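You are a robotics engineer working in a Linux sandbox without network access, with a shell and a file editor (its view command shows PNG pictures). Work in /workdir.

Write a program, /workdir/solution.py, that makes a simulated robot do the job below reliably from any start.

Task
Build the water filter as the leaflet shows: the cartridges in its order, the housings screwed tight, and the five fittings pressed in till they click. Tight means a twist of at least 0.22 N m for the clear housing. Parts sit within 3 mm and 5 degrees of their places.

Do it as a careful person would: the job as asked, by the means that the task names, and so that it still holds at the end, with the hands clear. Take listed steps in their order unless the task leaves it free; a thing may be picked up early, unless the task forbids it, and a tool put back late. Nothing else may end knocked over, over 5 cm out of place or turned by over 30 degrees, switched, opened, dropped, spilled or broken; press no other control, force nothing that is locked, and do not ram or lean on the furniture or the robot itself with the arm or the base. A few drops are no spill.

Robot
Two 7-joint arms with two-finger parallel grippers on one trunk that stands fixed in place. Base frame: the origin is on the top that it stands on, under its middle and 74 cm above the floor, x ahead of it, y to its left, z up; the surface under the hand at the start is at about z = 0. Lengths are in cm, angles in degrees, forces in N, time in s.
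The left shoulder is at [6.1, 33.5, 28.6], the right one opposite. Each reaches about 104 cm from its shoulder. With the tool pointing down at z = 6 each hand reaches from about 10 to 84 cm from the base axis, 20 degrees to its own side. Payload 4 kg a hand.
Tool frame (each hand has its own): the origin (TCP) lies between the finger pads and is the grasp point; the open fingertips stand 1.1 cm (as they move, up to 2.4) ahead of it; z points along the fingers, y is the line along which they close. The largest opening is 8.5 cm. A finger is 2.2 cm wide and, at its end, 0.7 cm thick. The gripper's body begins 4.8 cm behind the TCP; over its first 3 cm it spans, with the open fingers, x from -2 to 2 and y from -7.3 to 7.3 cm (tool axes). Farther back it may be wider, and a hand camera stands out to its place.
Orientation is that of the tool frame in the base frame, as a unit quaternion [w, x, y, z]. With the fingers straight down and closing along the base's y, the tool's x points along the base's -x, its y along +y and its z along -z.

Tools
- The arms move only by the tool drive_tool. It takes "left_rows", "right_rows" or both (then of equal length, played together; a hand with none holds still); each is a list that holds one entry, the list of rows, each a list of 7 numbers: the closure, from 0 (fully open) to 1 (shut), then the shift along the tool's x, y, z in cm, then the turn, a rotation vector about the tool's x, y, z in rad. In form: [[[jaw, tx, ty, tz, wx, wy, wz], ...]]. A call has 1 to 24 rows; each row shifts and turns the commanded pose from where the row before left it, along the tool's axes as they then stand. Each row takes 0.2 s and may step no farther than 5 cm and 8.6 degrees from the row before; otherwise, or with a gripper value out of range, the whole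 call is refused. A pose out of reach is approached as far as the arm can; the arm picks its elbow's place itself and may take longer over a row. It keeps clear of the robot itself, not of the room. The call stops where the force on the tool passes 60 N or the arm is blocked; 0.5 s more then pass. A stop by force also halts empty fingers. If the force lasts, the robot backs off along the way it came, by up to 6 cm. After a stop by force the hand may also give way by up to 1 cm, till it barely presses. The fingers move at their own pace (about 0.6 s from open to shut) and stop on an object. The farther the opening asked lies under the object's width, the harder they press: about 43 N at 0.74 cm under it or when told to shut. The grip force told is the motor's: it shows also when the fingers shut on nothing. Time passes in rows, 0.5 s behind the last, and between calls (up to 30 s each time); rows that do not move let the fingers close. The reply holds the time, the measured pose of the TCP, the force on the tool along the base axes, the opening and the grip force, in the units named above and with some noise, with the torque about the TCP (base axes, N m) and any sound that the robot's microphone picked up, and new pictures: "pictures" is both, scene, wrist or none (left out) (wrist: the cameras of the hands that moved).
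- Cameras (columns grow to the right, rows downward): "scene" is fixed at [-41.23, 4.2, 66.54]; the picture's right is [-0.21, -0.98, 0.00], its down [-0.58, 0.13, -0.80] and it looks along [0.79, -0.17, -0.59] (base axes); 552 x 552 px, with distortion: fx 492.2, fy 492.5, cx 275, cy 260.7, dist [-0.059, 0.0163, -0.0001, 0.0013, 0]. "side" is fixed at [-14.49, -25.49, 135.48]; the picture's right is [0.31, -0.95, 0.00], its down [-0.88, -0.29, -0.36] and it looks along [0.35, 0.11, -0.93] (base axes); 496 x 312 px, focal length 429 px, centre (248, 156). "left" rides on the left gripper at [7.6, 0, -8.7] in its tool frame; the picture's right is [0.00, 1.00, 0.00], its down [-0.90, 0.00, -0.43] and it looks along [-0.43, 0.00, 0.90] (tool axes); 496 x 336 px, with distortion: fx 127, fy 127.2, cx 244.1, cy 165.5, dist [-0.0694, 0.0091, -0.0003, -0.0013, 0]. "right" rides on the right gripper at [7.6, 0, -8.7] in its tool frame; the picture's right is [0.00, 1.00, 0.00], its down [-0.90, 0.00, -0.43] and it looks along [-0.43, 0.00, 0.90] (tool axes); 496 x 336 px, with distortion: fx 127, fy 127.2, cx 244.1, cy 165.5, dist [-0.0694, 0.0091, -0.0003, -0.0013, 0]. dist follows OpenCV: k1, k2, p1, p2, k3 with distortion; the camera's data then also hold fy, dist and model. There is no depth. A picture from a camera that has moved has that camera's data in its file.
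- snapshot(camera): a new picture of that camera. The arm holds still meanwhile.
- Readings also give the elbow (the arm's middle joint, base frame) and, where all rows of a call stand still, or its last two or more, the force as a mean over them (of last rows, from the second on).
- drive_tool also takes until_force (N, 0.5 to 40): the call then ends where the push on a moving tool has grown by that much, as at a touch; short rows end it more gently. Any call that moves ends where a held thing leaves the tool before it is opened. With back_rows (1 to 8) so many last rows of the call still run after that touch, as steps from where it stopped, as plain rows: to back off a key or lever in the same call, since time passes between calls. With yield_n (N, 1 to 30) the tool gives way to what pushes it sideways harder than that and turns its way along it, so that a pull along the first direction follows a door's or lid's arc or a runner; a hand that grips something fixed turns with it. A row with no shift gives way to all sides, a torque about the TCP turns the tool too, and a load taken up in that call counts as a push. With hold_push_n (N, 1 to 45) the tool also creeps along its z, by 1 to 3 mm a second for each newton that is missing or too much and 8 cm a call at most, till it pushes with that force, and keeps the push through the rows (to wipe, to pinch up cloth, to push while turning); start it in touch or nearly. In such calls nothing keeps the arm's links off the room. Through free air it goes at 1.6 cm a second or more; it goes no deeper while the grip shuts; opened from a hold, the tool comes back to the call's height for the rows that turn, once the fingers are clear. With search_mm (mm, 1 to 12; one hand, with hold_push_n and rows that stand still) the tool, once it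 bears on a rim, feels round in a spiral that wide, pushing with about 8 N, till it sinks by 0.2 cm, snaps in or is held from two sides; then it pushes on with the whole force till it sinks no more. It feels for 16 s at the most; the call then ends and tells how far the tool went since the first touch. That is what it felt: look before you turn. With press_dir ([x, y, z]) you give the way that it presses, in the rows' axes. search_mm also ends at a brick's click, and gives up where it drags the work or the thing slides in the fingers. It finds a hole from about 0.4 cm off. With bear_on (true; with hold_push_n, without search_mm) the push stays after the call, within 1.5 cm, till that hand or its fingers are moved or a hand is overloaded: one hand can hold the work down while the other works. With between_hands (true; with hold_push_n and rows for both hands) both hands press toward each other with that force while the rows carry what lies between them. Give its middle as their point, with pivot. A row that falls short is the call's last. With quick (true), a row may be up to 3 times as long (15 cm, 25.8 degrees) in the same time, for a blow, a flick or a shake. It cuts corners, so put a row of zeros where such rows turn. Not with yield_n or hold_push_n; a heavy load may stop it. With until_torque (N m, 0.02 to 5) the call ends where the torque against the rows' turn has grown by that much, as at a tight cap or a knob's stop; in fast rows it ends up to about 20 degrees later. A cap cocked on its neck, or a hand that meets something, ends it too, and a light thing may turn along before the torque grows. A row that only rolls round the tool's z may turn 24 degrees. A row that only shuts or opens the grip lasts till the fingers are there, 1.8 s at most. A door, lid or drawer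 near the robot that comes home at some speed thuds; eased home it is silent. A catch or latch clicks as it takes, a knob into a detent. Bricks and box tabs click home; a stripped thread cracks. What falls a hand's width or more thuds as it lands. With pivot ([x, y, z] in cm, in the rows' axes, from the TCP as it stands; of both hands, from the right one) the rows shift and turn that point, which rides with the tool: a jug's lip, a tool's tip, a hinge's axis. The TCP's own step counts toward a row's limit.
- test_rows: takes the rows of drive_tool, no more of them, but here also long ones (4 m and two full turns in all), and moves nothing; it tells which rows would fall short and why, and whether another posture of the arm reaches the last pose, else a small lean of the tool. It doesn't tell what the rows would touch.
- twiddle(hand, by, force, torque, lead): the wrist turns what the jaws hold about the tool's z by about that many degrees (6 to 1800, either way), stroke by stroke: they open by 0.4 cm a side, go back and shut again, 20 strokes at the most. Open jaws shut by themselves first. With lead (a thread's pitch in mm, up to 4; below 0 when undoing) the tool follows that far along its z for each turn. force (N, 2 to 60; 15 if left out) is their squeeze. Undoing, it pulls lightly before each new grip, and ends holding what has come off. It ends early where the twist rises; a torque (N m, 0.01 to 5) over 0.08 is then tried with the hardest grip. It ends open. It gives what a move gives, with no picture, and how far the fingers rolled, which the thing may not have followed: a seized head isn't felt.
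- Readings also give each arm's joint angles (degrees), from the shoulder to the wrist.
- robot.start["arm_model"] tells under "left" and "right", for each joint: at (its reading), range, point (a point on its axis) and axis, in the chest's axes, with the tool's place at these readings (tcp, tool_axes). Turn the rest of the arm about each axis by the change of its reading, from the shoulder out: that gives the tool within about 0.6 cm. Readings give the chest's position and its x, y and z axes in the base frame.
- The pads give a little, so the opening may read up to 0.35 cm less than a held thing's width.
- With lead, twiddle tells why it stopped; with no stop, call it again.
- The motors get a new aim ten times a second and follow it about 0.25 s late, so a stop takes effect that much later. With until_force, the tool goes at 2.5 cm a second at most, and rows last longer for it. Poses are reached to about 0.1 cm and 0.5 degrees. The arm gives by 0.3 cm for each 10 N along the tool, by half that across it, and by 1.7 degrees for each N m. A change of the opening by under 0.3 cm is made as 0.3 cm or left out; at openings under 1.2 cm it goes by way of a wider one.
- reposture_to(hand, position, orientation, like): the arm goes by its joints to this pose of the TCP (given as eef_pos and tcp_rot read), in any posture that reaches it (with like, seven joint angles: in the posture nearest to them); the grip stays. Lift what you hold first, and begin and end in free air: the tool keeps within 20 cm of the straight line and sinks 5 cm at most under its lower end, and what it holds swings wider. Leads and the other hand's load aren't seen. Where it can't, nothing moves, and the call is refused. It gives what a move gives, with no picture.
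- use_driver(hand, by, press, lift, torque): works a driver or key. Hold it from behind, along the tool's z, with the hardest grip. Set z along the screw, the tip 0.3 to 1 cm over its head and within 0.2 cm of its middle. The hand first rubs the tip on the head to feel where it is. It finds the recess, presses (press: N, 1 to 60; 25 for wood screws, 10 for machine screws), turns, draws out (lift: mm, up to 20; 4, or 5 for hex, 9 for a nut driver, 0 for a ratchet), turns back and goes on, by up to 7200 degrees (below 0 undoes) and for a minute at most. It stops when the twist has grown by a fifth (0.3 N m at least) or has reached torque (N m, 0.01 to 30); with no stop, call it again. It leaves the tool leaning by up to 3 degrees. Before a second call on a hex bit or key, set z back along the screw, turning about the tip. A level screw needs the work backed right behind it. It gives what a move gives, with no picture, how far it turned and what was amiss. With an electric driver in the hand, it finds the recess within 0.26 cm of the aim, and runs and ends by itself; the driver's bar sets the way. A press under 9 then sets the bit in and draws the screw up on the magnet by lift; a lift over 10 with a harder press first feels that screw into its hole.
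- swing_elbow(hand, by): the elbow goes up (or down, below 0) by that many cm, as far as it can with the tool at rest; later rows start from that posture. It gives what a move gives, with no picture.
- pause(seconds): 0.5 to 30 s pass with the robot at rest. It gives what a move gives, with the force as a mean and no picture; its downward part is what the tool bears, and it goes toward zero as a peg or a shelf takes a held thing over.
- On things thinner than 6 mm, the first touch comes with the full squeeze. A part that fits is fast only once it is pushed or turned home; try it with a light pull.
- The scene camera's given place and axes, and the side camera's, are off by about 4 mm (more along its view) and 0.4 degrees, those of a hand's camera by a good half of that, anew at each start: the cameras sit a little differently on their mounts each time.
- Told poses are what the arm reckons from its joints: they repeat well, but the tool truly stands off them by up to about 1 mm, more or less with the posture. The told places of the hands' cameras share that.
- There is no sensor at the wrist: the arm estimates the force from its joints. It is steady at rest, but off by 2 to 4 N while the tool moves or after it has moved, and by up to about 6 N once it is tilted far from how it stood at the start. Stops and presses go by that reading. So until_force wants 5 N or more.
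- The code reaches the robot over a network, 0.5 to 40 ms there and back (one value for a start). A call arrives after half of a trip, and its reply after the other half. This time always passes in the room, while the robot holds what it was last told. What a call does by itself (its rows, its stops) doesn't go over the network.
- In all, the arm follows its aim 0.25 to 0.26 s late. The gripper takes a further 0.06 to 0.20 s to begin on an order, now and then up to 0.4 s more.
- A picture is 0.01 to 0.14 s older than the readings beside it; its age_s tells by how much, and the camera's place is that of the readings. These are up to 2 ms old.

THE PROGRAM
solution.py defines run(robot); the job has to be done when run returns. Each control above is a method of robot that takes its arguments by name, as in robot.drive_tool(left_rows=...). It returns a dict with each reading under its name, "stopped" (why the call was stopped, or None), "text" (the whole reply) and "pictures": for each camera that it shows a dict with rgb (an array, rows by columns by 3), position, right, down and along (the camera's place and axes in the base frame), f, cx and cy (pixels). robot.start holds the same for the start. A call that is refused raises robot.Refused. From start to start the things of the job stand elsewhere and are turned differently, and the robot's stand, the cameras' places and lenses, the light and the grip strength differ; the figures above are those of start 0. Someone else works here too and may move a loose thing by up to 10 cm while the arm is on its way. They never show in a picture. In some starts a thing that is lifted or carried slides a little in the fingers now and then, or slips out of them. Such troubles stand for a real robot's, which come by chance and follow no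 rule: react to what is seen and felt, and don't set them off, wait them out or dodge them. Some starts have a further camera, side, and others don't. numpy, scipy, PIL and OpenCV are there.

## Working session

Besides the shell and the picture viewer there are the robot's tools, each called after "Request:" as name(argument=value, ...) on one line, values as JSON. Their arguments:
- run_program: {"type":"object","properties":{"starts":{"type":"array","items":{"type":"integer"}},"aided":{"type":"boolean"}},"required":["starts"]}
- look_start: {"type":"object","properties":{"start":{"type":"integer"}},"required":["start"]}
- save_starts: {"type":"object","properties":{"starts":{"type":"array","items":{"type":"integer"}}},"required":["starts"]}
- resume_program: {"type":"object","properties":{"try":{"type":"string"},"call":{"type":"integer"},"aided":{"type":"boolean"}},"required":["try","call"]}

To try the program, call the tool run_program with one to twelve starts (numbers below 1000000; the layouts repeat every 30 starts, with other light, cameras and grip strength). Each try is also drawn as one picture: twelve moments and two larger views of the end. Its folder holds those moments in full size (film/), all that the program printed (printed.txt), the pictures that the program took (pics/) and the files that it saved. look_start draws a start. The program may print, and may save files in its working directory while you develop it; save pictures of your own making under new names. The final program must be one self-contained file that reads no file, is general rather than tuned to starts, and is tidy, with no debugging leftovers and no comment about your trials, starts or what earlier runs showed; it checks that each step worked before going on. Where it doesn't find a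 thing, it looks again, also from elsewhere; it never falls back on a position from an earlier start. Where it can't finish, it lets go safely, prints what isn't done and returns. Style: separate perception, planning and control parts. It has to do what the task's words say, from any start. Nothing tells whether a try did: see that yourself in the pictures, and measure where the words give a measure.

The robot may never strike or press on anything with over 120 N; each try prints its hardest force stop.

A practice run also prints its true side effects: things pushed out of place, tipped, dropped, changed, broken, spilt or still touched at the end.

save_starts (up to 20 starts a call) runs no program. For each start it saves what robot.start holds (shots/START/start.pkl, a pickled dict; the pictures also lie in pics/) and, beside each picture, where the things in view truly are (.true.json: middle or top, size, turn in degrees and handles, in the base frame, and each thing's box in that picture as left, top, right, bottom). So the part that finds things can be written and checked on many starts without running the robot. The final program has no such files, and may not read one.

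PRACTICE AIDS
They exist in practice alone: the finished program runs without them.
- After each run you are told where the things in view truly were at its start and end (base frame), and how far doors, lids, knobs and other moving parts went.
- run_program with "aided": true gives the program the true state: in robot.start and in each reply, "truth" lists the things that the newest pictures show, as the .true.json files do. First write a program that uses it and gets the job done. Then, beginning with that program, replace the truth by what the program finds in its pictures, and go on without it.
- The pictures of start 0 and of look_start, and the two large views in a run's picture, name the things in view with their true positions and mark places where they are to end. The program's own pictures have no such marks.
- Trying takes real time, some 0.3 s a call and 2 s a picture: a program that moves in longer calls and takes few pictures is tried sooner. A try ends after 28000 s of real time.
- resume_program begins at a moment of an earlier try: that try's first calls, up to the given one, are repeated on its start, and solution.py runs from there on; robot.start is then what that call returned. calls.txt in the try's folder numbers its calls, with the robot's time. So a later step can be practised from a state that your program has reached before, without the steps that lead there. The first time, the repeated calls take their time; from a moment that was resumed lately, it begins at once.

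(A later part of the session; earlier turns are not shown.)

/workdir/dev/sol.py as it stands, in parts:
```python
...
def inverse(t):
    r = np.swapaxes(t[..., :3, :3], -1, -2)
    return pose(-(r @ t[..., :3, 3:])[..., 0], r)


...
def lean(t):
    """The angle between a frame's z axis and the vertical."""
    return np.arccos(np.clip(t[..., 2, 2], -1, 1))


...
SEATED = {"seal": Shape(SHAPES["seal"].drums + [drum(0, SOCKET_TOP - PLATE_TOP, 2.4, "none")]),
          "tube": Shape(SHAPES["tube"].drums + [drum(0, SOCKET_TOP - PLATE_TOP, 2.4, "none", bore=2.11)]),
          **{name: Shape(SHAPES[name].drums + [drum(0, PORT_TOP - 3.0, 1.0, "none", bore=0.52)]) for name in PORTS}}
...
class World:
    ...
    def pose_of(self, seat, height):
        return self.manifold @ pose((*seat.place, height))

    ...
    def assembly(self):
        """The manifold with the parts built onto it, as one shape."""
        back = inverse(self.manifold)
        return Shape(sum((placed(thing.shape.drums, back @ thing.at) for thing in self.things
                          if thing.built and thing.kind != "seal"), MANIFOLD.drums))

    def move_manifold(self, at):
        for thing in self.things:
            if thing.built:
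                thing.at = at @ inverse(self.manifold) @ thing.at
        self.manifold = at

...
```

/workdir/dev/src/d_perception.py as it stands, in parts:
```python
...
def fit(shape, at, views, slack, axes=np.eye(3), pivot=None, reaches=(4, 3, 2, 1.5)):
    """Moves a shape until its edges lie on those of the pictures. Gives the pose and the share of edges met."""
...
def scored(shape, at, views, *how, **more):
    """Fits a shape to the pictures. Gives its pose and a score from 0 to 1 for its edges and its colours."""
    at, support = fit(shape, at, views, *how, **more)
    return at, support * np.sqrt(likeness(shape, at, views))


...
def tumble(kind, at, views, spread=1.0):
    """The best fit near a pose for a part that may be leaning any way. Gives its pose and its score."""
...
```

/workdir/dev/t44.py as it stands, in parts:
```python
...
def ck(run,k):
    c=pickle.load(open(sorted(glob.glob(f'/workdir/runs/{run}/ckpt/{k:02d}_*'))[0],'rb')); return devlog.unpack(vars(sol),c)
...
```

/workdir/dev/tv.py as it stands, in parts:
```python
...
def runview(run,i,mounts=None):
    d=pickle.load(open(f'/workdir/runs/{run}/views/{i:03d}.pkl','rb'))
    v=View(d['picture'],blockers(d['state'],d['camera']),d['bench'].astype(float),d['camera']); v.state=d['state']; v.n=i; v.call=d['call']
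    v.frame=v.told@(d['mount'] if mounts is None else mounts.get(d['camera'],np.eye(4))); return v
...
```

View /workdir/v/a.png

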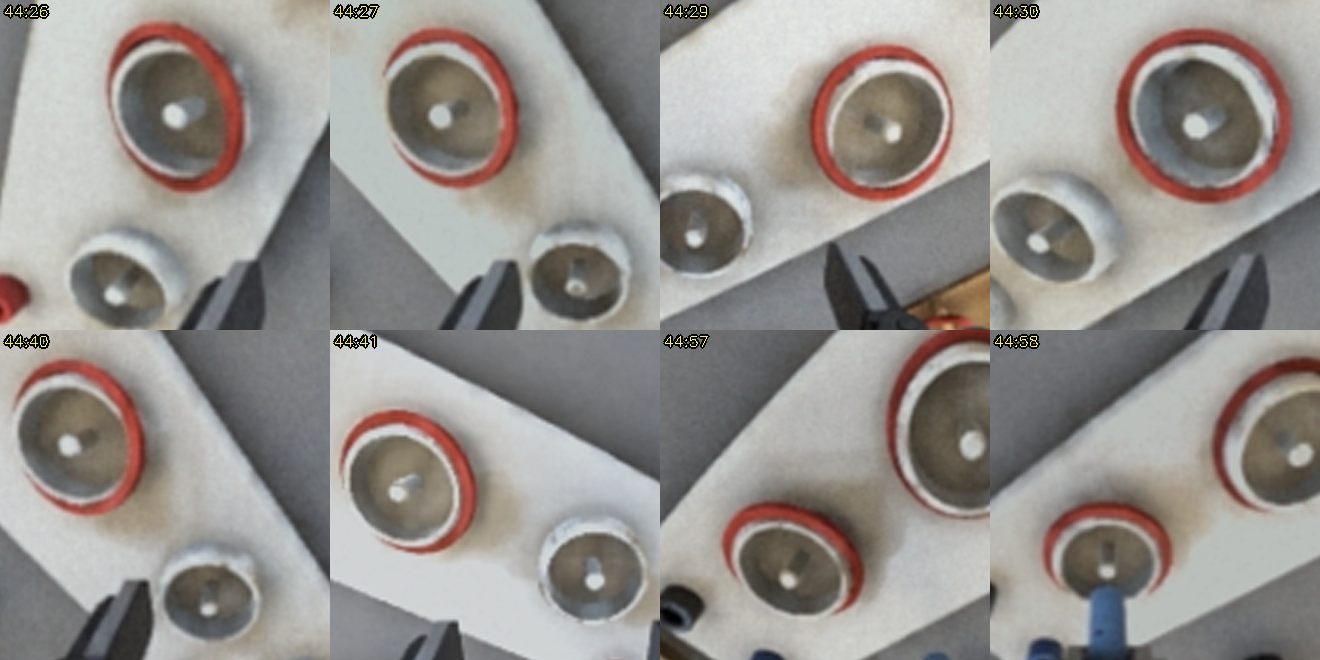

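```bash
cd /workdir/dev; ls ../runs/029_start44 ../runs/029_start44/ckpt | head -50; cat t44.py; sed -n 505,573p ../runs/029_start44/log.txt | cut -c1-170
```

```text
../runs/029_start44:
calls.txt
ckpt
film
film.png
log.txt
paths.pkl
pics
printed.txt
solution.py
views

../runs/029_start44/ckpt:
00_94.1_37.0.pkl
01_481.2_14.1.pkl
02_546.4_26.2.pkl
03_587.6_30.8.pkl
04_615.9_21.7.pkl
05_645.1_20.4.pkl
06_684.2_14.1.pkl
07_723.4_27.5.pkl
08_764.7_12.9.pkl
09_808.3_29.3.pkl
10_843.1_14.3.pkl
11_873.9_14.3.pkl
12_1164.1_23.8.pkl
13_1410.9_26.6.pkl
14_1597.5_27.1.pkl
15_1774.2_27.4.pkl
16_1856.8_36.8.pkl
17_1911.9_30.9.pkl
18_1999.8_20.2.pkl
19_2079.4_20.2.pkl
from tv import *
import devlog,sys
def ck(run,k):
    c=pickle.load(open(sorted(glob.glob(f'/workdir/runs/{run}/ckpt/{k:02d}_*'))[0],'rb')); return devlog.unpack(vars(sol),c)
if __name__=='__main__':
    # run ckpt kind views...
    run=sys.argv[1]; w,seats=ck(run,int(sys.argv[2])); t=[t for t in w.things if t.kind==sys.argv[3]][0]
    print(np.degrees(w.spin_of(t)))
    sheet('a',[label(crop(runview(run,int(i)),t.shape,t.at,330,1.4),i) for i in sys.argv[4:]],4)
  #303 drive l n1  t428 p[26.22, 21.82, 5.73] F[1.1, 0.0, -1.5] M-0.11 w5.24 q[-5, 33, -14, 134, -19, 32, -30] stopped in row 1 (left hand): the held thing left the tool;
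  #304 drive l n1  t430 p[26.22, 21.82, 5.73] F[0.8, 0.3, -1.6] M-0.16 w6.72 q[-5, 33, -14, 134, -19, 32, -30]  
  #305 drive l n1  t430 p[26.19, 21.81, 8.13] F[0.7, -0.2, -1.5] M-0.18 w6.72 q[-5, 28, -14, 133, -19, 37, -32]  
  #306 drive l n5  t432 p[28.83, 23.5, 14.05] F[1.1, -0.3, -2.1] M-0.21 w6.72 q[-7, 21, -12, 125, -16, 54, -33]  
  #307 drive l n4  t434 p[29.89, 14.72, 9.67] F[0.4, 2.0, 2.0] M-0.18 w6.72 q[50, 20, 16, 131, -11, 30, -85]  
     path cost 3.6 rows 4 miss 0.14 qerr 16.3 swivel -5 cpu 49
  #308 view 40 left eye [33.39 21.11 18.2 ]
    manifold support 0.77 moved [-0.26 -0.27] 0.62
    inspect seal score 0.32 off [-0.44  0.3   0.  ] lean 0.0
  #309 drive l n10  t436 p[27.93, 20.1, 14.13] F[-1.5, -0.8, -0.2] M0.1 w5.12 q[66, 29, 41, 117, -10, 63, -150]  
     path cost 4.1 rows 10 miss 0.11 qerr 0.3 swivel -19 cpu 49
  #310 drive l n1  t437 p[27.85, 20.3, 13.81] F[-1.0, 0.6, 0.1] M0.14 w5.12 q[66, 29, 41, 117, -10, 63, -149]  
  #311 drive l n11 {'until_force': 8.0} t440 p[26.48, 21.87, 9.26] F[-0.7, -0.1, -1.0] M0.13 w5.12 q[64, 34, 39, 123, -13, 53, -147]  
  #312 drive l n6 {'until_force': 8.0} t441 p[26.18, 22.21, 8.06] F[0.1, 2.2, -1.7] M0.07 w5.12 q[63, 35, 38, 125, -14, 50, -145]  
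  #313 drive l n14 {'until_force': 7.0} t444 p[26.15, 22.16, 6.52] F[1.4, -2.0, 0.4] M-0.15 w5.12 q[62, 37, 36, 126, -16, 48, -144] stopped in row 10 (left hand): the for
    press push 0 off [-0.01 -0.05  0.87] w 5.12 clicks 0
  #314 drive l n1  t444 p[26.15, 22.25, 6.46] F[-0.5, -1.5, 6.1] M-0.08 w5.15 q[61, 37, 36, 126, -16, 48, -144]  
    press push 6 off [-0.01  0.04  0.81] w 5.15 clicks 0
  #315 drive l n1  t445 p[26.14, 22.25, 6.44] F[-1.5, -0.3, 12.1] M-0.08 w5.15 q[61, 37, 36, 126, -16, 48, -144]  
    press push 12 off [-0.02  0.04  0.79] w 5.15 clicks 0
  #316 drive l n1  t446 p[26.06, 22.51, 6.33] F[-2.3, 6.8, 19.6] M0.2 w5.21 q[63, 37, 36, 126, -14, 46, -142]  
    press push 19 off [-0.1   0.3   0.68] w 5.21 clicks 0
  #317 drive l n1  t447 p[26.02, 22.82, 6.25] F[-1.1, 13.0, 26.9] M0.42 w5.29 q[66, 37, 36, 128, -11, 44, -141]  
    press push 26 off [-0.14  0.61  0.6 ] w 5.29 clicks 0
  #318 drive l n1  t447 p[25.89, 22.42, 6.32] F[-6.2, 15.4, 35.0] M-0.24 w5.29 q[64, 37, 36, 126, -13, 46, -142]  
    press push 35 off [-0.27  0.21  0.67] w 5.29 clicks 0
  #319 drive l n1  t448 p[26.21, 21.79, 6.82] F[1.1, -0.3, -1.7] M-0.07 w5.12 q[64, 36, 36, 126, -14, 47, -142] stopped in row 1 (left hand): the held thing left the tool
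  #320 drive l n1  t449 p[26.2, 21.79, 6.82] F[1.0, -0.4, -1.7] M-0.07 w6.72 q[64, 36, 36, 126, -14, 47, -142]  
  #321 drive l n1  t450 p[26.14, 21.78, 8.13] F[-1.1, 1.0, -1.2] M0.02 w6.72 q[65, 34, 37, 125, -12, 49, -143]  
  #322 drive l n5  t452 p[27.98, 20.13, 14.11] F[0.7, -0.5, -2.5] M-0.07 w6.72 q[67, 29, 42, 117, -10, 64, -149]  
  #323 drive l n17  t456 p[13.89, 80.81, 21.7] F[0.6, 1.1, -0.4] M-0.1 w6.72 q[-63, 30, 28, 87, -15, 67, 14]  
     path cost 6.1 rows 17 miss 0.53 qerr 0.9 swivel -14 cpu 50
  #324 drive r n10  t459 p[26.43, 22.02, 14.41] F[-0.8, 1.1, 0.1] M0.17 w5.12 q[76, 46, 12, 69, -9, 66, -23]  
     path cost 2.5 rows 10 miss 0.19 qerr 0.4 swivel 8 cpu 50
  #325 drive r n1  t460 p[26.13, 22.05, 14.14] F[-0.8, 0.2, -0.3] M0.11 w5.12 q[76, 46, 12, 69, -10, 66, -23]  
  #326 drive r n11 {'until_force': 8.0} t463 p[26.27, 22.06, 8.89] F[-1.3, 0.6, 1.4] M0.12 w5.12 q[76, 49, 12, 72, -10, 59, -22]  
  #327 drive r n5 {'until_force': 8.0} t465 p[26.31, 22.12, 7.85] F[-0.5, 1.0, 1.4] M0.05 w5.12 q[75, 50, 11, 72, -10, 59, -22]  
  #328 drive r n14 {'until_force': 7.0} t467 p[26.32, 22.11, 6.98] F[-1.2, 0.4, 2.9] M0.05 w5.12 q[75, 51, 11, 73, -10, 58, -22] stopped in row 8 (right hand): the force 
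    press push 0 off [0.06 0.02 1.59] w 5.12 clicks 0
  #329 drive r n1  t468 p[26.33, 22.12, 6.96] F[-0.3, 0.2, 6.3] M0.07 w5.12 q[75, 51, 11, 73, -10, 57, -22]  
    press push 3 off [0.07 0.03 1.57] w 5.12 clicks 0
  #330 drive r n1  t468 p[26.35, 22.09, 6.94] F[-0.8, -1.3, 9.2] M0.13 w5.15 q[75, 51, 11, 73, -10, 57, -22]  
    press push 6 off [0.09 0.   1.55] w 5.15 clicks 0
  #331 drive r n1  t469 p[26.35, 22.1, 6.88] F[0.2, -1.5, 9.4] M0.13 w5.21 q[76, 51, 11, 73, -10, 57, -22]  
    press push 6 off [0.09 0.01 1.49] w 5.21 clicks 0
  #332 drive r n1  t470 p[26.29, 22.16, 6.79] F[0.3, -2.1, 15.1] M0.11 w5.21 q[76, 51, 11, 73, -10, 56, -22]  
    press push 12 off [0.03 0.07 1.4 ] w 5.21 clicks 0
  #333 drive r n1  t470 p[26.24, 21.88, 6.66] F[-2.3, -7.7, 20.0] M-0.12 w5.24 q[75, 51, 10, 74, -8, 56, -17]  
    press push 17 off [-0.02 -0.21  1.27] w 5.24 clicks 0
  #334 drive r n1  t471 p[26.29, 22.04, 6.08] F[-0.4, -5.6, 14.8] M0.08 w5.24 q[74, 51, 8, 74, -6, 56, -11]  
    press push 12 off [ 0.03 -0.05  0.69] w 5.24 clicks 0
  #335 drive r n1  t472 p[26.43, 22.23, 5.89] F[1.9, -1.4, 15.8] M0.02 w5.24 q[74, 51, 9, 74, -8, 55, -17]  
    press push 13 off [0.17 0.14 0.5 ] w 5.24 clicks 0
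  #336 drive r n1  t473 p[26.28, 22.32, 5.6] F[2.4, 1.7, 15.4] M0.25 w5.21 q[75, 52, 10, 74, -10, 55, -22]  
    press push 12 off [0.02 0.23 0.21] w 5.21 clicks 0
  #337 drive r n1  t474 p[26.12, 22.36, 5.54] F[1.2, 3.4, 15.8] M-0.04 w5.21 q[74, 52, 9, 74, -8, 54, -17]  
    press push 13 off [-0.14  0.27  0.15] w 5.21 clicks 0
  #338 drive r n1  t474 p[25.98, 22.41, 5.5] F[-1.8, 6.4, 18.0] M-0.07 w5.21 q[73, 51, 6, 75, -7, 53, -11]  
    press push 15 off [-0.28  0.32  0.11] w 5.21 clicks 0
  #339 drive r n1  t475 p[25.85, 22.22, 5.53] F[-2.1, 7.9, 6.9] M0.11 w5.12 q[73, 51, 6, 75, -6, 54, -10]  
  #340 drive r n1  t477 p[25.8, 22.3, 5.71] F[-1.8, 2.2, 3.8] M0.12 w6.89 q[73, 51, 6, 75, -6, 54, -11]  
  #341 drive r n1  t477 p[25.96, 21.71, 7.14] F[0.4, 0.9, 0.9] M0.11 w6.75 q[73, 50, 6, 74, -6, 56, -10]  
  #342 drive r n5  t479 p[26.39, 22.19, 14.55] F[-0.5, 0.1, 2.0] M0.14 w6.75 q[75, 46, 10, 68, -8, 68, -24]  
  #343 drive r n2  t480 p[25.53, 14.25, 9.78] F[0.3, 0.6, -0.2] M0.1 w6.75 q[74, 40, 12, 91, -10, 50, -29]  
     path cost 2.5 rows 2 miss 0.10 qerr 0.7 swivel 7 cpu 50
  #344 view 41 right eye [32.13 17.94 18.76]
    manifold support 0.82 moved [0.16 0.18] 0.06
    inspect seal score 0.40 off [-0.2   0.27  0.  ] lean 0.0
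  #345 pause r n0 {'seconds': 0.5} t481 p[25.52, 14.22, 9.73] F[0.2, 0.4, -0.6] M0.12 w6.75 q[74, 40, 12, 90, -10, 51, -29]  
```

```bash
cd /workdir/dev; for r in ../runs/028_start* ../runs/029_start*; do echo -n "$(basename $r): "; awk '/^SEAT 3/{exit} /^SEAT/{printf "| "} /inspect seal/{s=$0; gsub(/.*score /,"",s); gsub(/ +0\. +\] lean.*/,"]",s); gsub(/ off /,"",s); gsub(/  +/," ",s); printf "%s ", s} /press push 0 off/{printf "P "}' $r/log.txt | cut -c1-260; echo; done
```

```text
028_start12: | P P 0.51[ 0.08 -0.01] | P P 0.44[ 0.04 -0.01] | P 0.49[ 0.09 -0.05] 

028_start13: | P 0.58[-0. 0.06] | P 0.60[-0.05 -0.03] | P P P P 0.52[-0.02 0.02] 

028_start14: | P 0.51[-0.03 0.05] | P 0.48[ 0.01 -0.06] | P 0.53[ 0.06 -0.02] 

028_start15: | P 0.47[0.07 0.03] | P 0.54[ 0.05 -0.04] | P 0.59[ 0.02 -0.07 -0. ] lean 0.0 

028_start16: | P 0.58[-0.07 -0.01] | P 0.68[0.06 0.03] | P 0.60[-0.02 -0.01] 

028_start17: | P 0.66[ 0.02 -0.01] | P 0.61[0. 0.03] | P 0.64[ 0.04 -0.04] 

028_start18: | P P 0.48[ 0. -0.04] | P 0.51[0.04 0.] | P 0.50[0.02 0.04] 

028_start19: | P 0.57[0.05 0.02] | P 0.52[ 0.04 -0.] | 

028_start20: | P 0.47[-0.04 0.02] | P 0.63[-0.01 0.04] | P 0.61[0. 0.03] 

028_start21: | P 0.49[-0.01 -0.01] | P 0.44[0.01 0.07] | P P 0.44[ 0.02 -0.03] 

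028_start22: | P 0.50[ 0.01 -0.03] | P 0.53[ 0.02 -0.04] | P 0.48[-0.03 0.01] 

028_start23: | P 0.60[0.01 0.02] | P 0.58[0.01 0.04] | P 0.62[ 0.04 -0.07] 

029_start24: | P 0.54[-0.01 -0.07] | P 0.53[-0.01 -0.05] | P 0.58[ 0.06 -0.03] 

029_start25: | P 0.62[-0. 0.01] | P P 0.50[-0. 0.18] | P 0.57[0.06 0.03] 

029_start26: | P 0.59[ 0. -0.05] | P 0.47[ 0.04 -0.08] | P 0.48[ 0.09 -0.02] 

029_start27: | P 0.56[-0.04 0.01] | P 0.49[-0.05 -0.04] | P P 0.50[-0.01 0.03] 

029_start28: | P 0.54[0.02 0.02] | P P 0.53[0.03 0.02] | P P 0.56[ 0.04 -0.04] 

029_start29: | P P 0.58[ 0.04 -0.] | P 0.57[-0.01 -0.07] | P 0.58[-0.02 -0.1] 

029_start43: | P 0.49[-0.05 -0.] | P 0.39[0.12 0.4] P 0.51[0.02 0.06] | P P 0.53[-0. -0.01] 

029_start44: | P 0.14[-0.46 -0.2] P P P 0.33[-0.38 0.27] 0.34[-0.35 0.23] 0.28[0.05 0.14] 0.28[-0.06 0.06] P P 0.31[-0.46 0.32] P P 0.29[-0.37 0.24] 0.33[-0.34 0.23] 0.26[-0.06 0.07] 0.24[-0.07 0.1] P P P P 0.28[-0.36 0.24] 0.29[-0.4 0.24] 0.26[-0.04 0.06] 0.25[-0.06 0.09]

029_start45: | P 0.61[-0.04 -0.02] | P 0.55[ 0.02 -0.08] | P 0.46[0.05 0.03] 

029_start46: | P P 0.40[-0.43 0.25] P 0.39[ 0.06 -0.02] | P 0.37[-0.05 -0.06] | P 0.35[-0.02 -0.01] 

029_start47: | P 0.58[-0.04 -0.03] | P 0.56[-0. 0.05] | P 0.57[0.04 0.] 

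029_start49: | P 0.63[0.01 0.01] | P 0.60[-0.02 -0.04] | P 0.56[-0.02 -0.06] 
```

```bash
cd /workdir/dev; grep -n "^def tumble" -A26 src/d_perception.py; grep -n "^def scored" -A14 src/d_perception.py;  grep -n "^def match" -A14 src/d_perception.py; grep -n "^def leaning" -A22 src/d_perception.py; cat > t70.py <<'E'
from t44 import *
run='029_start44'
w,seats=ck(run,3)
for vs in ([41],[44,45,46],[45,46,47],[56,57,58],[58,59],[57,59]):
    views=[runview(run,i) for i in vs]
    w,seats=ck(run,1 if vs==[41] else 3)
    at,sup=sol.fit(w.assembly(),w.manifold,views,[.5,.5,0,0,0,.02],reaches=(5,3,1.5)); w.move_manifold(at)
    for k in (0,1):
        if k and vs[0]<47: continue
        home=w.pose_of(seats[k],2.8)
        a,s=sol.scored(sol.SEATED['seal'],home,views,[.3,.3,0,0,0,0],pivot=home[:3,3])
        p,sc=sol.tumble('seal',home,views)
        print(vs,k,round(sup,2),'seat',round(s,2),(a-home)[:2,3].round(2),'tumble',round(sc,2),(sol.inverse(home)@p)[:3,3].round(2),np.degrees(sol.lean(p)).round(1))
E
python3 t70.py
```

```text
411:def tumble(kind, at, views, spread=1.0):
412-    """The best fit near a pose for a part that may be leaning any way. Gives its pose and its score."""
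413-    shape, random, finds = SHAPES[kind], np.random.default_rng(0), []
414-    for count, size in ((300, spread), (120, 0.4 * spread)):
415-        guesses = [shifted(turned(at, from_rotvec(size * random.normal(0, 0.5, 3)), apply(at, shape.middle)),
416-                           size * random.normal((0, 0, 0.5), 1.0)) for _ in range(count)]
417-        guesses = [shifted(guess, max(0, -apply(guess, shape.hull)[:, 2].min()) * EZ) for guess in guesses]
418-        for guess in sorted(guesses, key=lambda guess: -likeness(shape, guess, views))[:count // 20] + [at]:
419-            finds.append(leaning(kind, guess, views))
420-        at, score = best_of(finds)
421-    return at, score
422-
423-
424-def search(kind, plan, floors, tries):
425-    """Poses at which a part may rest, with their scores, best first. A floor is a height and its cells."""
426-    found = []
427-    size = np.ptp(SHAPES[kind].hull, axis=0).max()
428-    for floor, allowed, rests in floors:
429-        for rest in rests if allowed.any() else ():
430-            angles = np.arange(0, 360, 360 if rest[0] % 180 == 0 else 7.5 if size > 6 else 30) * DEG
431-            scores, chosen = plan.best(part_template(kind, rest, floor), angles)
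432-            scores[~allowed] = -9
433-            for i, cell in enumerate(plan.peaks(scores, tries, 2.5, max(0.06, 0.35 * scores.max()))):
434-                yaws = chosen[cell] + np.arange(8 if size < 5 and len(angles) > 1 and i == 0 else 1) * np.pi / 4
435-                guesses = pose(plan.points[cell] + floor * EZ, about(EZ, yaws)) @ rest_pose(kind, rest)
436-                views = best_views(plan.views, apply(guesses[0], SHAPES[kind].middle), 4)
437-                if views:
367:def scored(shape, at, views, *how, **more):
368-    """Fits a shape to the pictures. Gives its pose and a score from 0 to 1 for its edges and its colours."""
369-    at, support = fit(shape, at, views, *how, **more)
370-    return at, support * np.sqrt(likeness(shape, at, views))
371-
372-
373-def best_of(finds):
374-    return max(finds, key=lambda find: find[1])
375-
376-
377-def match(kind, at, views, slack, reaches=(4, 3, 2, 1.5)):
378-    """Fits a part to the pictures. The knob is tried with its corners turned in several ways."""
379-    if kind != "knob":
380-        on_edge = kind == "collar" and abs(at[2, 2]) < 0.6
381-        return scored(COLLAR_ON_EDGE if on_edge else SHAPES[kind], at, views, slack, reaches=reaches)
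377:def match(kind, at, views, slack, reaches=(4, 3, 2, 1.5)):
378-    """Fits a part to the pictures. The knob is tried with its corners turned in several ways."""
379-    if kind != "knob":
380-        on_edge = kind == "collar" and abs(at[2, 2]) < 0.6
381-        return scored(COLLAR_ON_EDGE if on_edge else SHAPES[kind], at, views, slack, reaches=reaches)
382-    spins = spun(np.arange(4) * 18 * DEG)
383-    slack = np.maximum(slack, [0, 0, 0.15 * (abs(at[2, 2]) < 0.99), 0, 0, 0.1])
384-    finds = (scored(KNOB_WITH_CORNERS, at @ spin, views, slack, reaches=reaches) for spin in spins)
385-    return best_of((found @ inverse(spin), score) for (found, score), spin in zip(finds, spins))
386-
387-
388-def settle(kind, at, views):
389-    """Fits a part that rests on a level top."""
390-    return match(kind, at, views, [1, 1, 0, 0, 0, 0.3 * (abs(at[2, 2]) < 0.99)])
391-
393:def leaning(kind, at, views):
394-    """Fits a part that may lean on something."""
395-    at, score = match(kind, at, views, [0.7, 0.7, 0.7, 0.3, 0.3, 0.3], (6, 4, 3, 2, 1.5))
396-    return at, score * (apply(at, SHAPES[kind].hull)[:, 2].min() > -0.4)
397-
398-
399-def propped(at, views):
400-    """The best fit for a tap whose body lies about here and whose spout may rest on something, and its score."""
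401-    shape, body = SHAPES["tap"], apply(at, 2.4 * EZ)
402-    tilts, rolls = grid(np.array([93, 85, 77]) * DEG, np.arange(16) * np.pi / 8)
403-    guesses = pose(body, about(EZ, heading(at[:3, 2])) @ about(EY, tilts) @ about(EZ, rolls)) @ pose(-2.4 * EZ)
404-    guesses = guesses[apply(guesses, shape.hull)[..., 2].min(1) > body[2] - 1.9]
405-    finds = (scored(shape, guess, views, [0.5, 0.5, 0.05, 0.1, 0.1, 0.1], pivot=body)
406-             for guess in sorted(guesses, key=lambda guess: -likeness(shape, guess, views))[:4])
407-    return best_of((at, 0.375 * score * (1 + max(view.sees(apply(at, SPOUT.hull)).mean() for view in views)))
408-                   for at, score in finds)
409-
410-
411-def tumble(kind, at, views, spread=1.0):
412-    """The best fit near a pose for a part that may be leaning any way. Gives its pose and its score."""
413-    shape, random, finds = SHAPES[kind], np.random.default_rng(0), []
414-    for count, size in ((300, spread), (120, 0.4 * spread)):
415-        guesses = [shifted(turned(at, from_rotvec(size * random.normal(0, 0.5, 3)), apply(at, shape.middle)),
[41] 0 0.82 seat 0.41 [-0.2   0.27] tumble 0.49 [0.02 0.01 0.86] 8.3
[44, 45, 46] 0 0.72 seat 0.21 [-0.34  0.42] tumble 0.38 [0.04 0.05 0.83] 8.9
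[45, 46, 47] 0 0.68 seat 0.15 [-0.03  0.39] tumble 0.33 [0.03 0.03 0.83] 8.4
[56, 57, 58] 0 0.75 seat 0.19 [-0.23  0.18] tumble 0.4 [-0.02  0.01  0.88] 7.0
[56, 57, 58] 1 0.75 seat 0.39 [-0.04 -0.05] tumble 0.27 [ 0.01 -0.02  0.31] 4.3
[58, 59] 0 0.7 seat 0.39 [-0.37  0.45] tumble 0.44 [0.01 0.02 0.95] 6.7
[58, 59] 1 0.7 seat 0.37 [ 0.   -0.03] tumble 0.26 [ 0.02 -0.01  0.45] 6.9
[57, 59] 0 0.7 seat 0.32 [-0.3   0.49] tumble 0.39 [0.05 0.03 0.98] 7.4
[57, 59] 1 0.7 seat 0.29 [ 0.09 -0.05] tumble 0.25 [0.04 0.08 0.42] 21.7
```

```bash
cd /workdir/dev; for r in ../runs/029_start{24,25,28,43,44,46} ../runs/028_start{12,13}; do echo "$(basename $r): "; awk '/^SEAT 3/{exit} /^SEAT/{printf "\n| "} /take seal/{printf "pitch %s ", $7} /    down/{s=$0; gsub(/force.*/,"",s); gsub(/ +/," ",s); printf "%s", s} /inspect seal/{printf "=%s ", $4} /left the tool/{printf "LEFT "} /press push/{s=$0; gsub(/[][]/," ",s); split(s,a," "); if(a[3]==0 && last!~/press push/ && !inp){printf "\n   P "}; inp=1; printf "%s@%.1f%s ", a[3], a[7], (a[9]>5.4?"w":"")} /path cost/{inp=0}' $r/log.txt | cut -c1-200 | head -14; echo; done
```

```text
029_start24: 

| pitch 0  down [-0.05 -0. 4.76] 
   P 0@1.3 6@1.3 6@0.9 9@0.8 8@0.5 9@0.3 10@-0.0 LEFT =0.54 
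| pitch 0  down [-0.02 -0.04 4.73] 
   P 0@0.9 4@0.8 8@0.8 9@0.5 10@0.2 9@-0.0 15@-0.1 =0.53 
| pitch 0  down [0.01 0.05 4.56] 
   P 0@1.2 5@1.2 8@1.2 12@1.1 12@0.9 13@0.6 13@0.3 13@-0.0 =0.58 

029_start25: 

| pitch 0  down [ 0. -0.01 4.79] 
   P 0@0.9 4@0.9 7@0.9 7@0.6 7@0.3 7@0.1 13@-0.1 =0.62 
| pitch 0  down [-0.03 -0.03 4.98] 
   P 0@1.3 1@1.2 6@1.0 8@0.9 11@0.7 12@0.5 15@0.3 20@0.2w 24@0.2w 29@0.1w 34@-0.0w 
   P 0@1.4 5@1.3 10@1.2 13@1.0 8@0.6 12@0.5 9@0.0 11@-0.1 LEFT =0.50 
| pitch 0  down [-0.02 -0.05 4.93] 
   P 0@1.1 4@1.1 10@1.0 11@0.7 10@0.4 10@0.2 12@-0.1 =0.57 

029_start28: 

| pitch 0  down [-0.03 0.06 4.63] 
   P 0@0.8 5@0.8 11@0.8 10@0.4 11@0.1 16@-0.1 =0.54 
| pitch 0  down [-0.01 0.01 4.75] 
   P 0@1.2 2@1.1 7@1.0 -0@0.5w 
   P 0@1.0 7@0.9 13@0.9 18@0.7 15@0.4 14@0.1 =0.53 
| pitch 0  down [ 0.01 -0.09 4.54] 
   P 0@1.3 5@1.3 9@1.2 -2@0.4w 
   P 0@0.8 5@0.8 10@0.8 12@0.6 8@0.1 11@0.0 =0.56 

029_start43: 

| pitch 0  down [-0.01 -0.05 4.56] 
   P 0@1.2 4@1.2 8@1.2 12@1.1 13@0.8 15@0.5 13@0.2 15@0.0 =0.49 
| pitch 0  down [ 0.1 -0.03 4.63] 
   P 0@1.3 4@1.2 8@1.2 11@1.1 8@0.8 10@0.7 11@0.6 16@0.4 14@0.1 15@0.0 =0.39 
   P 0@1.0 4@1.0 4@0.7 3@0.5 5@0.3 6@0.1 7@-0.1 13@-0.1 =0.51 
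| pitch 0  down [0.03 0. 4.55] 
   P 0@1.2 2@1.2 6@1.1 10@1.1 12@1.1 LEFT 
   P 0@0.5 4@0.4 7@0.4 11@0.4 12@0.2 11@-0.1 =0.53 

029_start44: 

| pitch 0  down [-0. -0.01 4.88] 
   P 0@1.3 3@1.3 1@1.0 6@0.8 6@0.5 4@0.2 9@0.1 15@-0.1 =0.14 
   P 0@1.2 4@1.1 -1@0.6 -2@0.4 3@0.3 10@0.2 LEFT 
   P 0@1.2 2@0.9 6@0.8 12@0.8 20@0.8 29@0.8 LEFT 
   P 0@1.6 5@1.5 2@1.1 3@1.0 3@0.6 2@0.4 2@0.1 7@0.0 12@-0.0 LEFT =0.33 =0.34 =0.28 =0.28 
   P 0@0.8 5@0.8 13@0.8 19@0.7 24@0.6 33@0.7 LEFT 
   P 0@1.1 2@1.0 5@0.9 3@0.5 3@0.2 6@0.1 12@0.0 LEFT =0.31 
   P 0@0.9 6@0.8 11@0.8 20@0.7w 31@0.7 34@0.7 LEFT 
   P 0@1.4 5@1.3 5@1.1 5@0.9 8@0.8 2@0.2 6@0.0 12@-0.0 =0.29 =0.33 =0.26 =0.24 
   P 0@1.0 7@1.0 11@0.9 12@0.8 22@0.7 28@0.7 18@0.5w 
   P 0@0.2 1@0.1 8@0.0 6@-0.4w 
   P 0@0.9 6@0.9 11@0.8 16@0.8 LEFT 
   P 0@0.7 5@0.7 4@0.4 5@0.2 7@0.0 16@-0.0 LEFT =0.28 =0.29 =0.26 =0.25 

029_start46: 

| pitch 0  down [ 0.02 -0.05 4.85] 
   P 0@1.1 5@1.0 8@0.8 16@0.8 18@0.7 24@0.6 33@0.6w 36@0.6w LEFT 
   P 0@1.5 4@1.4 9@1.4 17@1.3 19@1.2 26@1.2 14@0.9 13@0.4 13@0.1 LEFT =0.40 
   P 0@0.7 8@0.6 13@0.6 19@0.5 12@-0.0 =0.39 
| pitch 0  down [ 0.01 -0.02 4.78] 
   P 0@1.3 8@1.3 11@1.2 11@0.9 11@0.6 14@0.4 14@0.2 14@-0.1 LEFT =0.37 
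| pitch 0  down [-0.04 -0. 4.81] 
   P 0@1.2 4@1.2 10@1.1 9@0.8 10@0.6 10@0.3 12@0.1 =0.35 

028_start12: 

| pitch 0  down [-0.03 0.06 4.89] 
   P 0@1.2 6@1.1 6@1.0 6@0.7 5@0.4 5@0.1 9@-0.1w LEFT LEFT 
   P 0@0.0 5@-0.0 10@-0.0 =0.51 
| pitch 0  down [-0. -0.08 4.96] 
   P 0@1.3 7@1.3 12@1.2 LEFT 
   P 0@0.7 6@0.7 11@0.6 10@0.2 12@0.1 =0.44 
| pitch 0  down [-0.01 -0.02 4.89] 
   P 0@1.3 6@1.3 11@1.3 10@1.0 12@0.7 11@0.4 10@0.1 12@0.0 =0.49 

028_start13: 

| pitch 0  down [0.03 0.04 4.78] 
   P 0@1.4 4@1.4 7@1.3 11@1.2 14@1.2 19@1.1 12@0.6 12@0.3 14@-0.0 LEFT =0.58 
| pitch 0  down [-0.05 -0.04 4.77] 
   P 0@1.4 4@1.3 7@1.3 10@1.2 14@1.2 10@0.8 12@0.7 14@0.3 12@0.0 LEFT =0.60 
| pitch 0  down [ 0.06 -0.01 4.84] 
   P 0@1.4 3@1.3 2@1.0 6@0.9 8@0.8 8@0.6 10@0.4 11@0.1 5@-0.7w 
   P 0@-0.0 3@-0.1 0@-0.3w 
   P 0@-0.0 4@-0.0 7@-0.0 11@-0.0 =0.52 
```

```bash
cd /workdir/dev; cat x_job.py; cat devlog.py | head -120; cat ed.py; sed -n 74,100p ../runs/029_start44/log.txt | cut -c1-150
```

```text
import sys; sys.path.insert(0,'/workdir/dev')
import devlog
_run=run
def run(robot):
    devlog.job(globals(),robot,_run)
"""development wrapper: logs calls, stores raw views"""
import pickle,time,os,numpy as np
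np.set_printoptions(precision=2,suppress=True,linewidth=200)
def install(G,tag=''):
    Rig,Pilot,View=G['Rig'],G['Pilot'],G['View']
    log=open('log.txt','w')
    def L(*a): print(*a,file=log,flush=True)
    G['LOG']=L
    S={'n':0,'pic':0}
    call=Rig.call
    def c(self,control,**k):
        r=call(self,control,**k); S['n']+=1
        if control!='snapshot':
            h=k.get('hand') or ('left' if 'left_rows' in k else 'right')
            extra=[l for l in r['text'].split('\n') if not l.startswith(('left','right','chest','t:','truth'))]
            opt={a:b for a,b in k.items() if not a.endswith('rows') and a not in('hand',)}
            L(f"  #{S['n']} {control[:5]} {h[0]} n{len(k.get(h+'_rows',[[]])[0])} {opt or ''} t{r['t']:.0f} p{r[h+'_eef_pos']} F{r[h+'_force']} M{r[h+'_wrist_torque'][2]} w{r[h+'_gripper_width']} q{np.round(r[h+'_joint angles']).astype(int).tolist()}",' | '.join(extra)[:200], 'STOP '+r['stopped'][:90] if r['stopped'] else '')
        return r
    Rig.call=c
    view=Rig.view
    os.makedirs('views',exist_ok=True)
    def v(self,camera,picture=None,load=None):
        picture=picture or self.call('snapshot',camera=camera)['pictures'][camera]
        out=view(self,camera,picture,load); out.n=S['pic']
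        pickle.dump(dict(picture={k:x for k,x in picture.items()},state={k:x for k,x in self.state.items() if k.startswith(('left','right'))},camera=camera,mount=self.mounts.get(camera,np.eye(4)),bench=self.bench.astype(np.float32),call=S['n'],load=load),open(f"views/{S['pic']:03d}.pkl",'wb'))
        L(f"  #{S['n']} view {S['pic']} {camera} eye {out.eye}"); S['pic']+=1
        return out
    Rig.view=v
    fol=Pilot.follow
    def f(self,hand,path,opening=None):
        try: fol(self,hand,path,opening)
        finally:
            with open('paths.pkl','ab') as o:
                for d in getattr(self,'dbg',[]): pickle.dump((S['n'],)+d,o)
            self.dbg=[]
        L(f"     path cost {path.cost:.1f} rows {len(path.poses)-1} miss {self.rig.miss(hand,path.poses[-1]):.2f} qerr {np.degrees(np.abs(self.rig.joints(hand)-path.joints[-1]).max()):.1f} swivel {np.degrees(self.rig.arms[hand].swivel(self.rig.joints(hand))):.0f} cpu {time.process_time():.0f}")
    Pilot.follow=f
    for name in ('raise_elbow','clear_way','detour','reposture'):
        def w(self,*a,_f=getattr(Pilot,name),_n=name):
            L('   remedy',_n,a[0]); return _f(self,*a)
        setattr(Pilot,name,w)
    return S

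def pack(world,seats,rig,n):
    return dict(n=n,state={k:v for k,v in rig.state.items() if k not in('pictures','truth')},mounts=rig.mounts,bench=rig.bench,asked=rig.asked,clicks=rig.clicks,
        world={k:v for k,v in vars(world).items() if k!='things'},things=[(t.kind,t.at,t.built) for t in world.things],
        seats=[(s.kind,s.place,s.name,None if not s.thing else world.things.index(s.thing),s.done) for s in seats])
def unpack(G,c):
    w=G['World'](c['world']['manifold']); vars(w).update(c['world']); w.things=[G['Thing'](*t) for t in c['things']]
    return w,[G['Seat'](k,p,n,None if i is None else w.things[i],d) for k,p,n,i,d in c['seats']]
def job(G,robot,run):
    """runs the job with logs and checkpoints; resumes from the checkpoint that matches robot.start"""
    import glob,json,traceback,builtins
    S=install(G); L=G['LOG']; opts=json.load(open('/workdir/dev/opts.json')); opts.update(opts.get(os.getcwd().split('start')[-1].split('_')[0],{}))
    G['print']=lambda *a:(L('PRINT',*a),builtins.print(f"[{S['n']}]",*a) if opts.get('loud') or str(a[0]).startswith(('Stop','The f')) else None)
    os.makedirs('ckpt',exist_ok=True); B=G['Builder']; inst=B.install; seats_in_order=G['seats_in_order']; box={}
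    def sio(order): box['seats']=seats_in_order(order); return box['seats']
    G['seats_in_order']=sio
    class Enough(Exception): pass
    def install_(self,seat):
        k=box['seats'].index(seat); self.rig.call('pause',seconds=0.5); st=self.rig.state
        pickle.dump(pack(self.world,box['seats'],self.rig,S['n']),open(f"ckpt/{k:02d}_{st['t']:.1f}_{st['left_eef_pos'][0]:.1f}.pkl",'wb'))
        L(f"SEAT {k} {seat.name} call {S['n']} t {st['t']:.0f} cpu {time.process_time():.0f}")
        if k>=opts.get('stop',99): raise Enough()
        if k not in opts.get('skip',[]) and not (k<15 and k%3 in box.setdefault('dead',set())):
            self.ROUNDS=opts.get('rounds',self.ROUNDS)
            inst(self,seat)
            if not seat.done:
                G['print']('GAVE UP',seat.name)
                if seat.thing is None and opts.get('goon'):
                    if 3<=k<15: box['dead'].add(k%3)
                    self.clear_up(); seat.thing=0
        else: seat.thing=0
    B.install=install_
    try:
        if robot.start['t']<1: return run(robot)
        st=robot.start; f=sorted(glob.glob(f"/workdir/runs/*/ckpt/*_{st['t']:.1f}_{st['left_eef_pos'][0]:.1f}.pkl"))[0]
        c=pickle.load(open(f,'rb')); S['n']=c['n']; L('resumed',f)
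        robot.start.update({k:c['state'][k] for k in('arm_model','chest position')})
        rig=G['Rig'](robot); rig.mounts,rig.bench,rig.asked,rig.clicks=c['mounts'],c['bench'],c['asked'],c['clicks']
        world,seats=unpack(G,c); box['seats']=seats; pilot=G['Pilot'](rig,world); scout=G['Scout'](rig,pilot,world); b=B(rig,pilot,scout,world)
        k0=int(os.path.basename(f)[:2])
        for seat in seats[k0:]: b.install(seat)
        G['print']('The filter is built (resumed)')
    except Enough: pass
    except Exception: L(traceback.format_exc()); builtins.print(traceback.format_exc()[-700:])
def sub(f,a,b):
    f='/workdir/dev/'+(f if '.' in f else [x for x in __import__('glob').glob('src/*.py') if x.startswith('src/'+f+'_')][0])
    s=open(f).read(); assert s.count(a)==1,(f,a,s.count(a)); open(f,'w').write(s.replace(a,b))
def between(f,a,b,new):
    f='/workdir/dev/'+[x for x in __import__('glob').glob('src/*.py') if x.startswith('src/'+f+'_')][0]
    s=open(f).read(); assert s.count(a)==1,(a,s.count(a)); i=s.index(a); j=s.index(b,i+1) if b else len(s); open(f,'w').write(s[:i]+new+s[j:])
SEAT 0 the seal of socket 1 call 47 t 94 cpu 27
  #48 drive l n7  t97 p[46.28, 31.1, 7.69] F[0.0, 0.3, -0.7] M0.13 w2.16 q[0, 32, -4, 113, 4, 35, -66]  
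     path cost 1.5 rows 7 miss 0.10 qerr 0.8 swivel 3 cpu 28
  #49 view 21 left eye [49.84 37.45 16.21]
    locate seal score 0.60 newest 0.53 lean 0 at [43.23 38.28  1.85] moved [-0.08 -0.02  0.  ]
  #50 drive l n2  t98 p[45.49, 37.03, 8.46] F[-0.3, 0.7, -0.3] M-0.05 w2.16 q[-9, 30, -4, 114, 4, 36, -58]  
     path cost 4.9 rows 2 miss 0.09 qerr 0.5 swivel 3 cpu 28
  #51 view 22 left eye [49.03 43.41 16.95]
    leaning 0.77 lean 2 
    locate seal score 0.62 newest 0.60 lean 0 at [43.21 38.27  1.85] moved [-0.02 -0.    0.  ]
    take seal left cost 4.5 pitch 0 width 0.65 open 2.2 via None
  #52 drive l n1  t100 p[45.49, 36.93, 8.13] F[1.6, -0.1, 0.4] M-0.03 w2.16 q[-9, 31, -4, 114, 4, 36, -57]  
  #53 drive l n6 {'until_force': 8.0} t101 p[45.52, 36.93, 5.24] F[-0.2, -0.7, -1.3] M0.05 w2.16 q[-9, 35, -4, 115, 4, 31, -58]  
  #54 drive l n5 {'until_force': 8.0} t103 p[45.54, 36.96, 4.1] F[-0.4, -1.0, -2.6] M-0.09 w2.16 q[-8, 36, -3, 115, 4, 29, -58]  
  #55 drive l n5 {'until_force': 5} t104 p[45.55, 36.96, 4.01] F[-0.3, -0.6, -1.3] M-0.15 w2.16 q[-8, 36, -3, 115, 4, 29, -58] stopped in row 5 (left 
  #56 drive l n1  t106 p[45.55, 36.95, 4.05] F[0.8, -0.2, 1.0] M-0.19 w0.64 q[-8, 36, -3, 115, 4, 29, -58]  
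    grasp width 0.64 of 0.65 error [0.02 0.05 0.04] force [ 0.8 -0.2  1. ] grip 53.0
  #57 drive l n4  t108 p[45.4, 36.91, 8.41] F[0.8, 0.1, -0.6] M-0.13 w0.64 q[-8, 30, -3, 114, 4, 36, -58]  
  #58 drive l n8  t110 p[34.31, 16.14, 10.68] F[-0.3, 1.2, 0.3] M-0.09 w0.64 q[34, 22, 4, 125, -3, 34, -118]  
     path cost 2.2 rows 8 miss 0.09 qerr 5.5 swivel -1 cpu 28
  #59 view 23 left eye [34.17 23.49 19.16]
  #60 drive l n4  t111 p[25.41, 13.72, 10.61] F[-1.0, 0.6, -0.7] M-0.17 w0.64 q[54, 16, 12, 135, -7, 30, -157]  
     path cost 2.8 rows 4 miss 0.07 qerr 0.7 swivel -3 cpu 29
  #61 view 24 left eye [21.52 20.07 19.09]
    in hand 0.24 free 0.72 change [ 0.27 -0.   -0.31] pitch 0.5 width 0.64
    manifold support 0.78 moved [ 0.01 -0.04] -0.12
  #62 drive l n3  t113 p[30.92, 21.07, 8.87] F[0.2, -0.8, 0.1] M-0.19 w0.64 q[22, 20, -4, 135, 2, 25, -129]  
```

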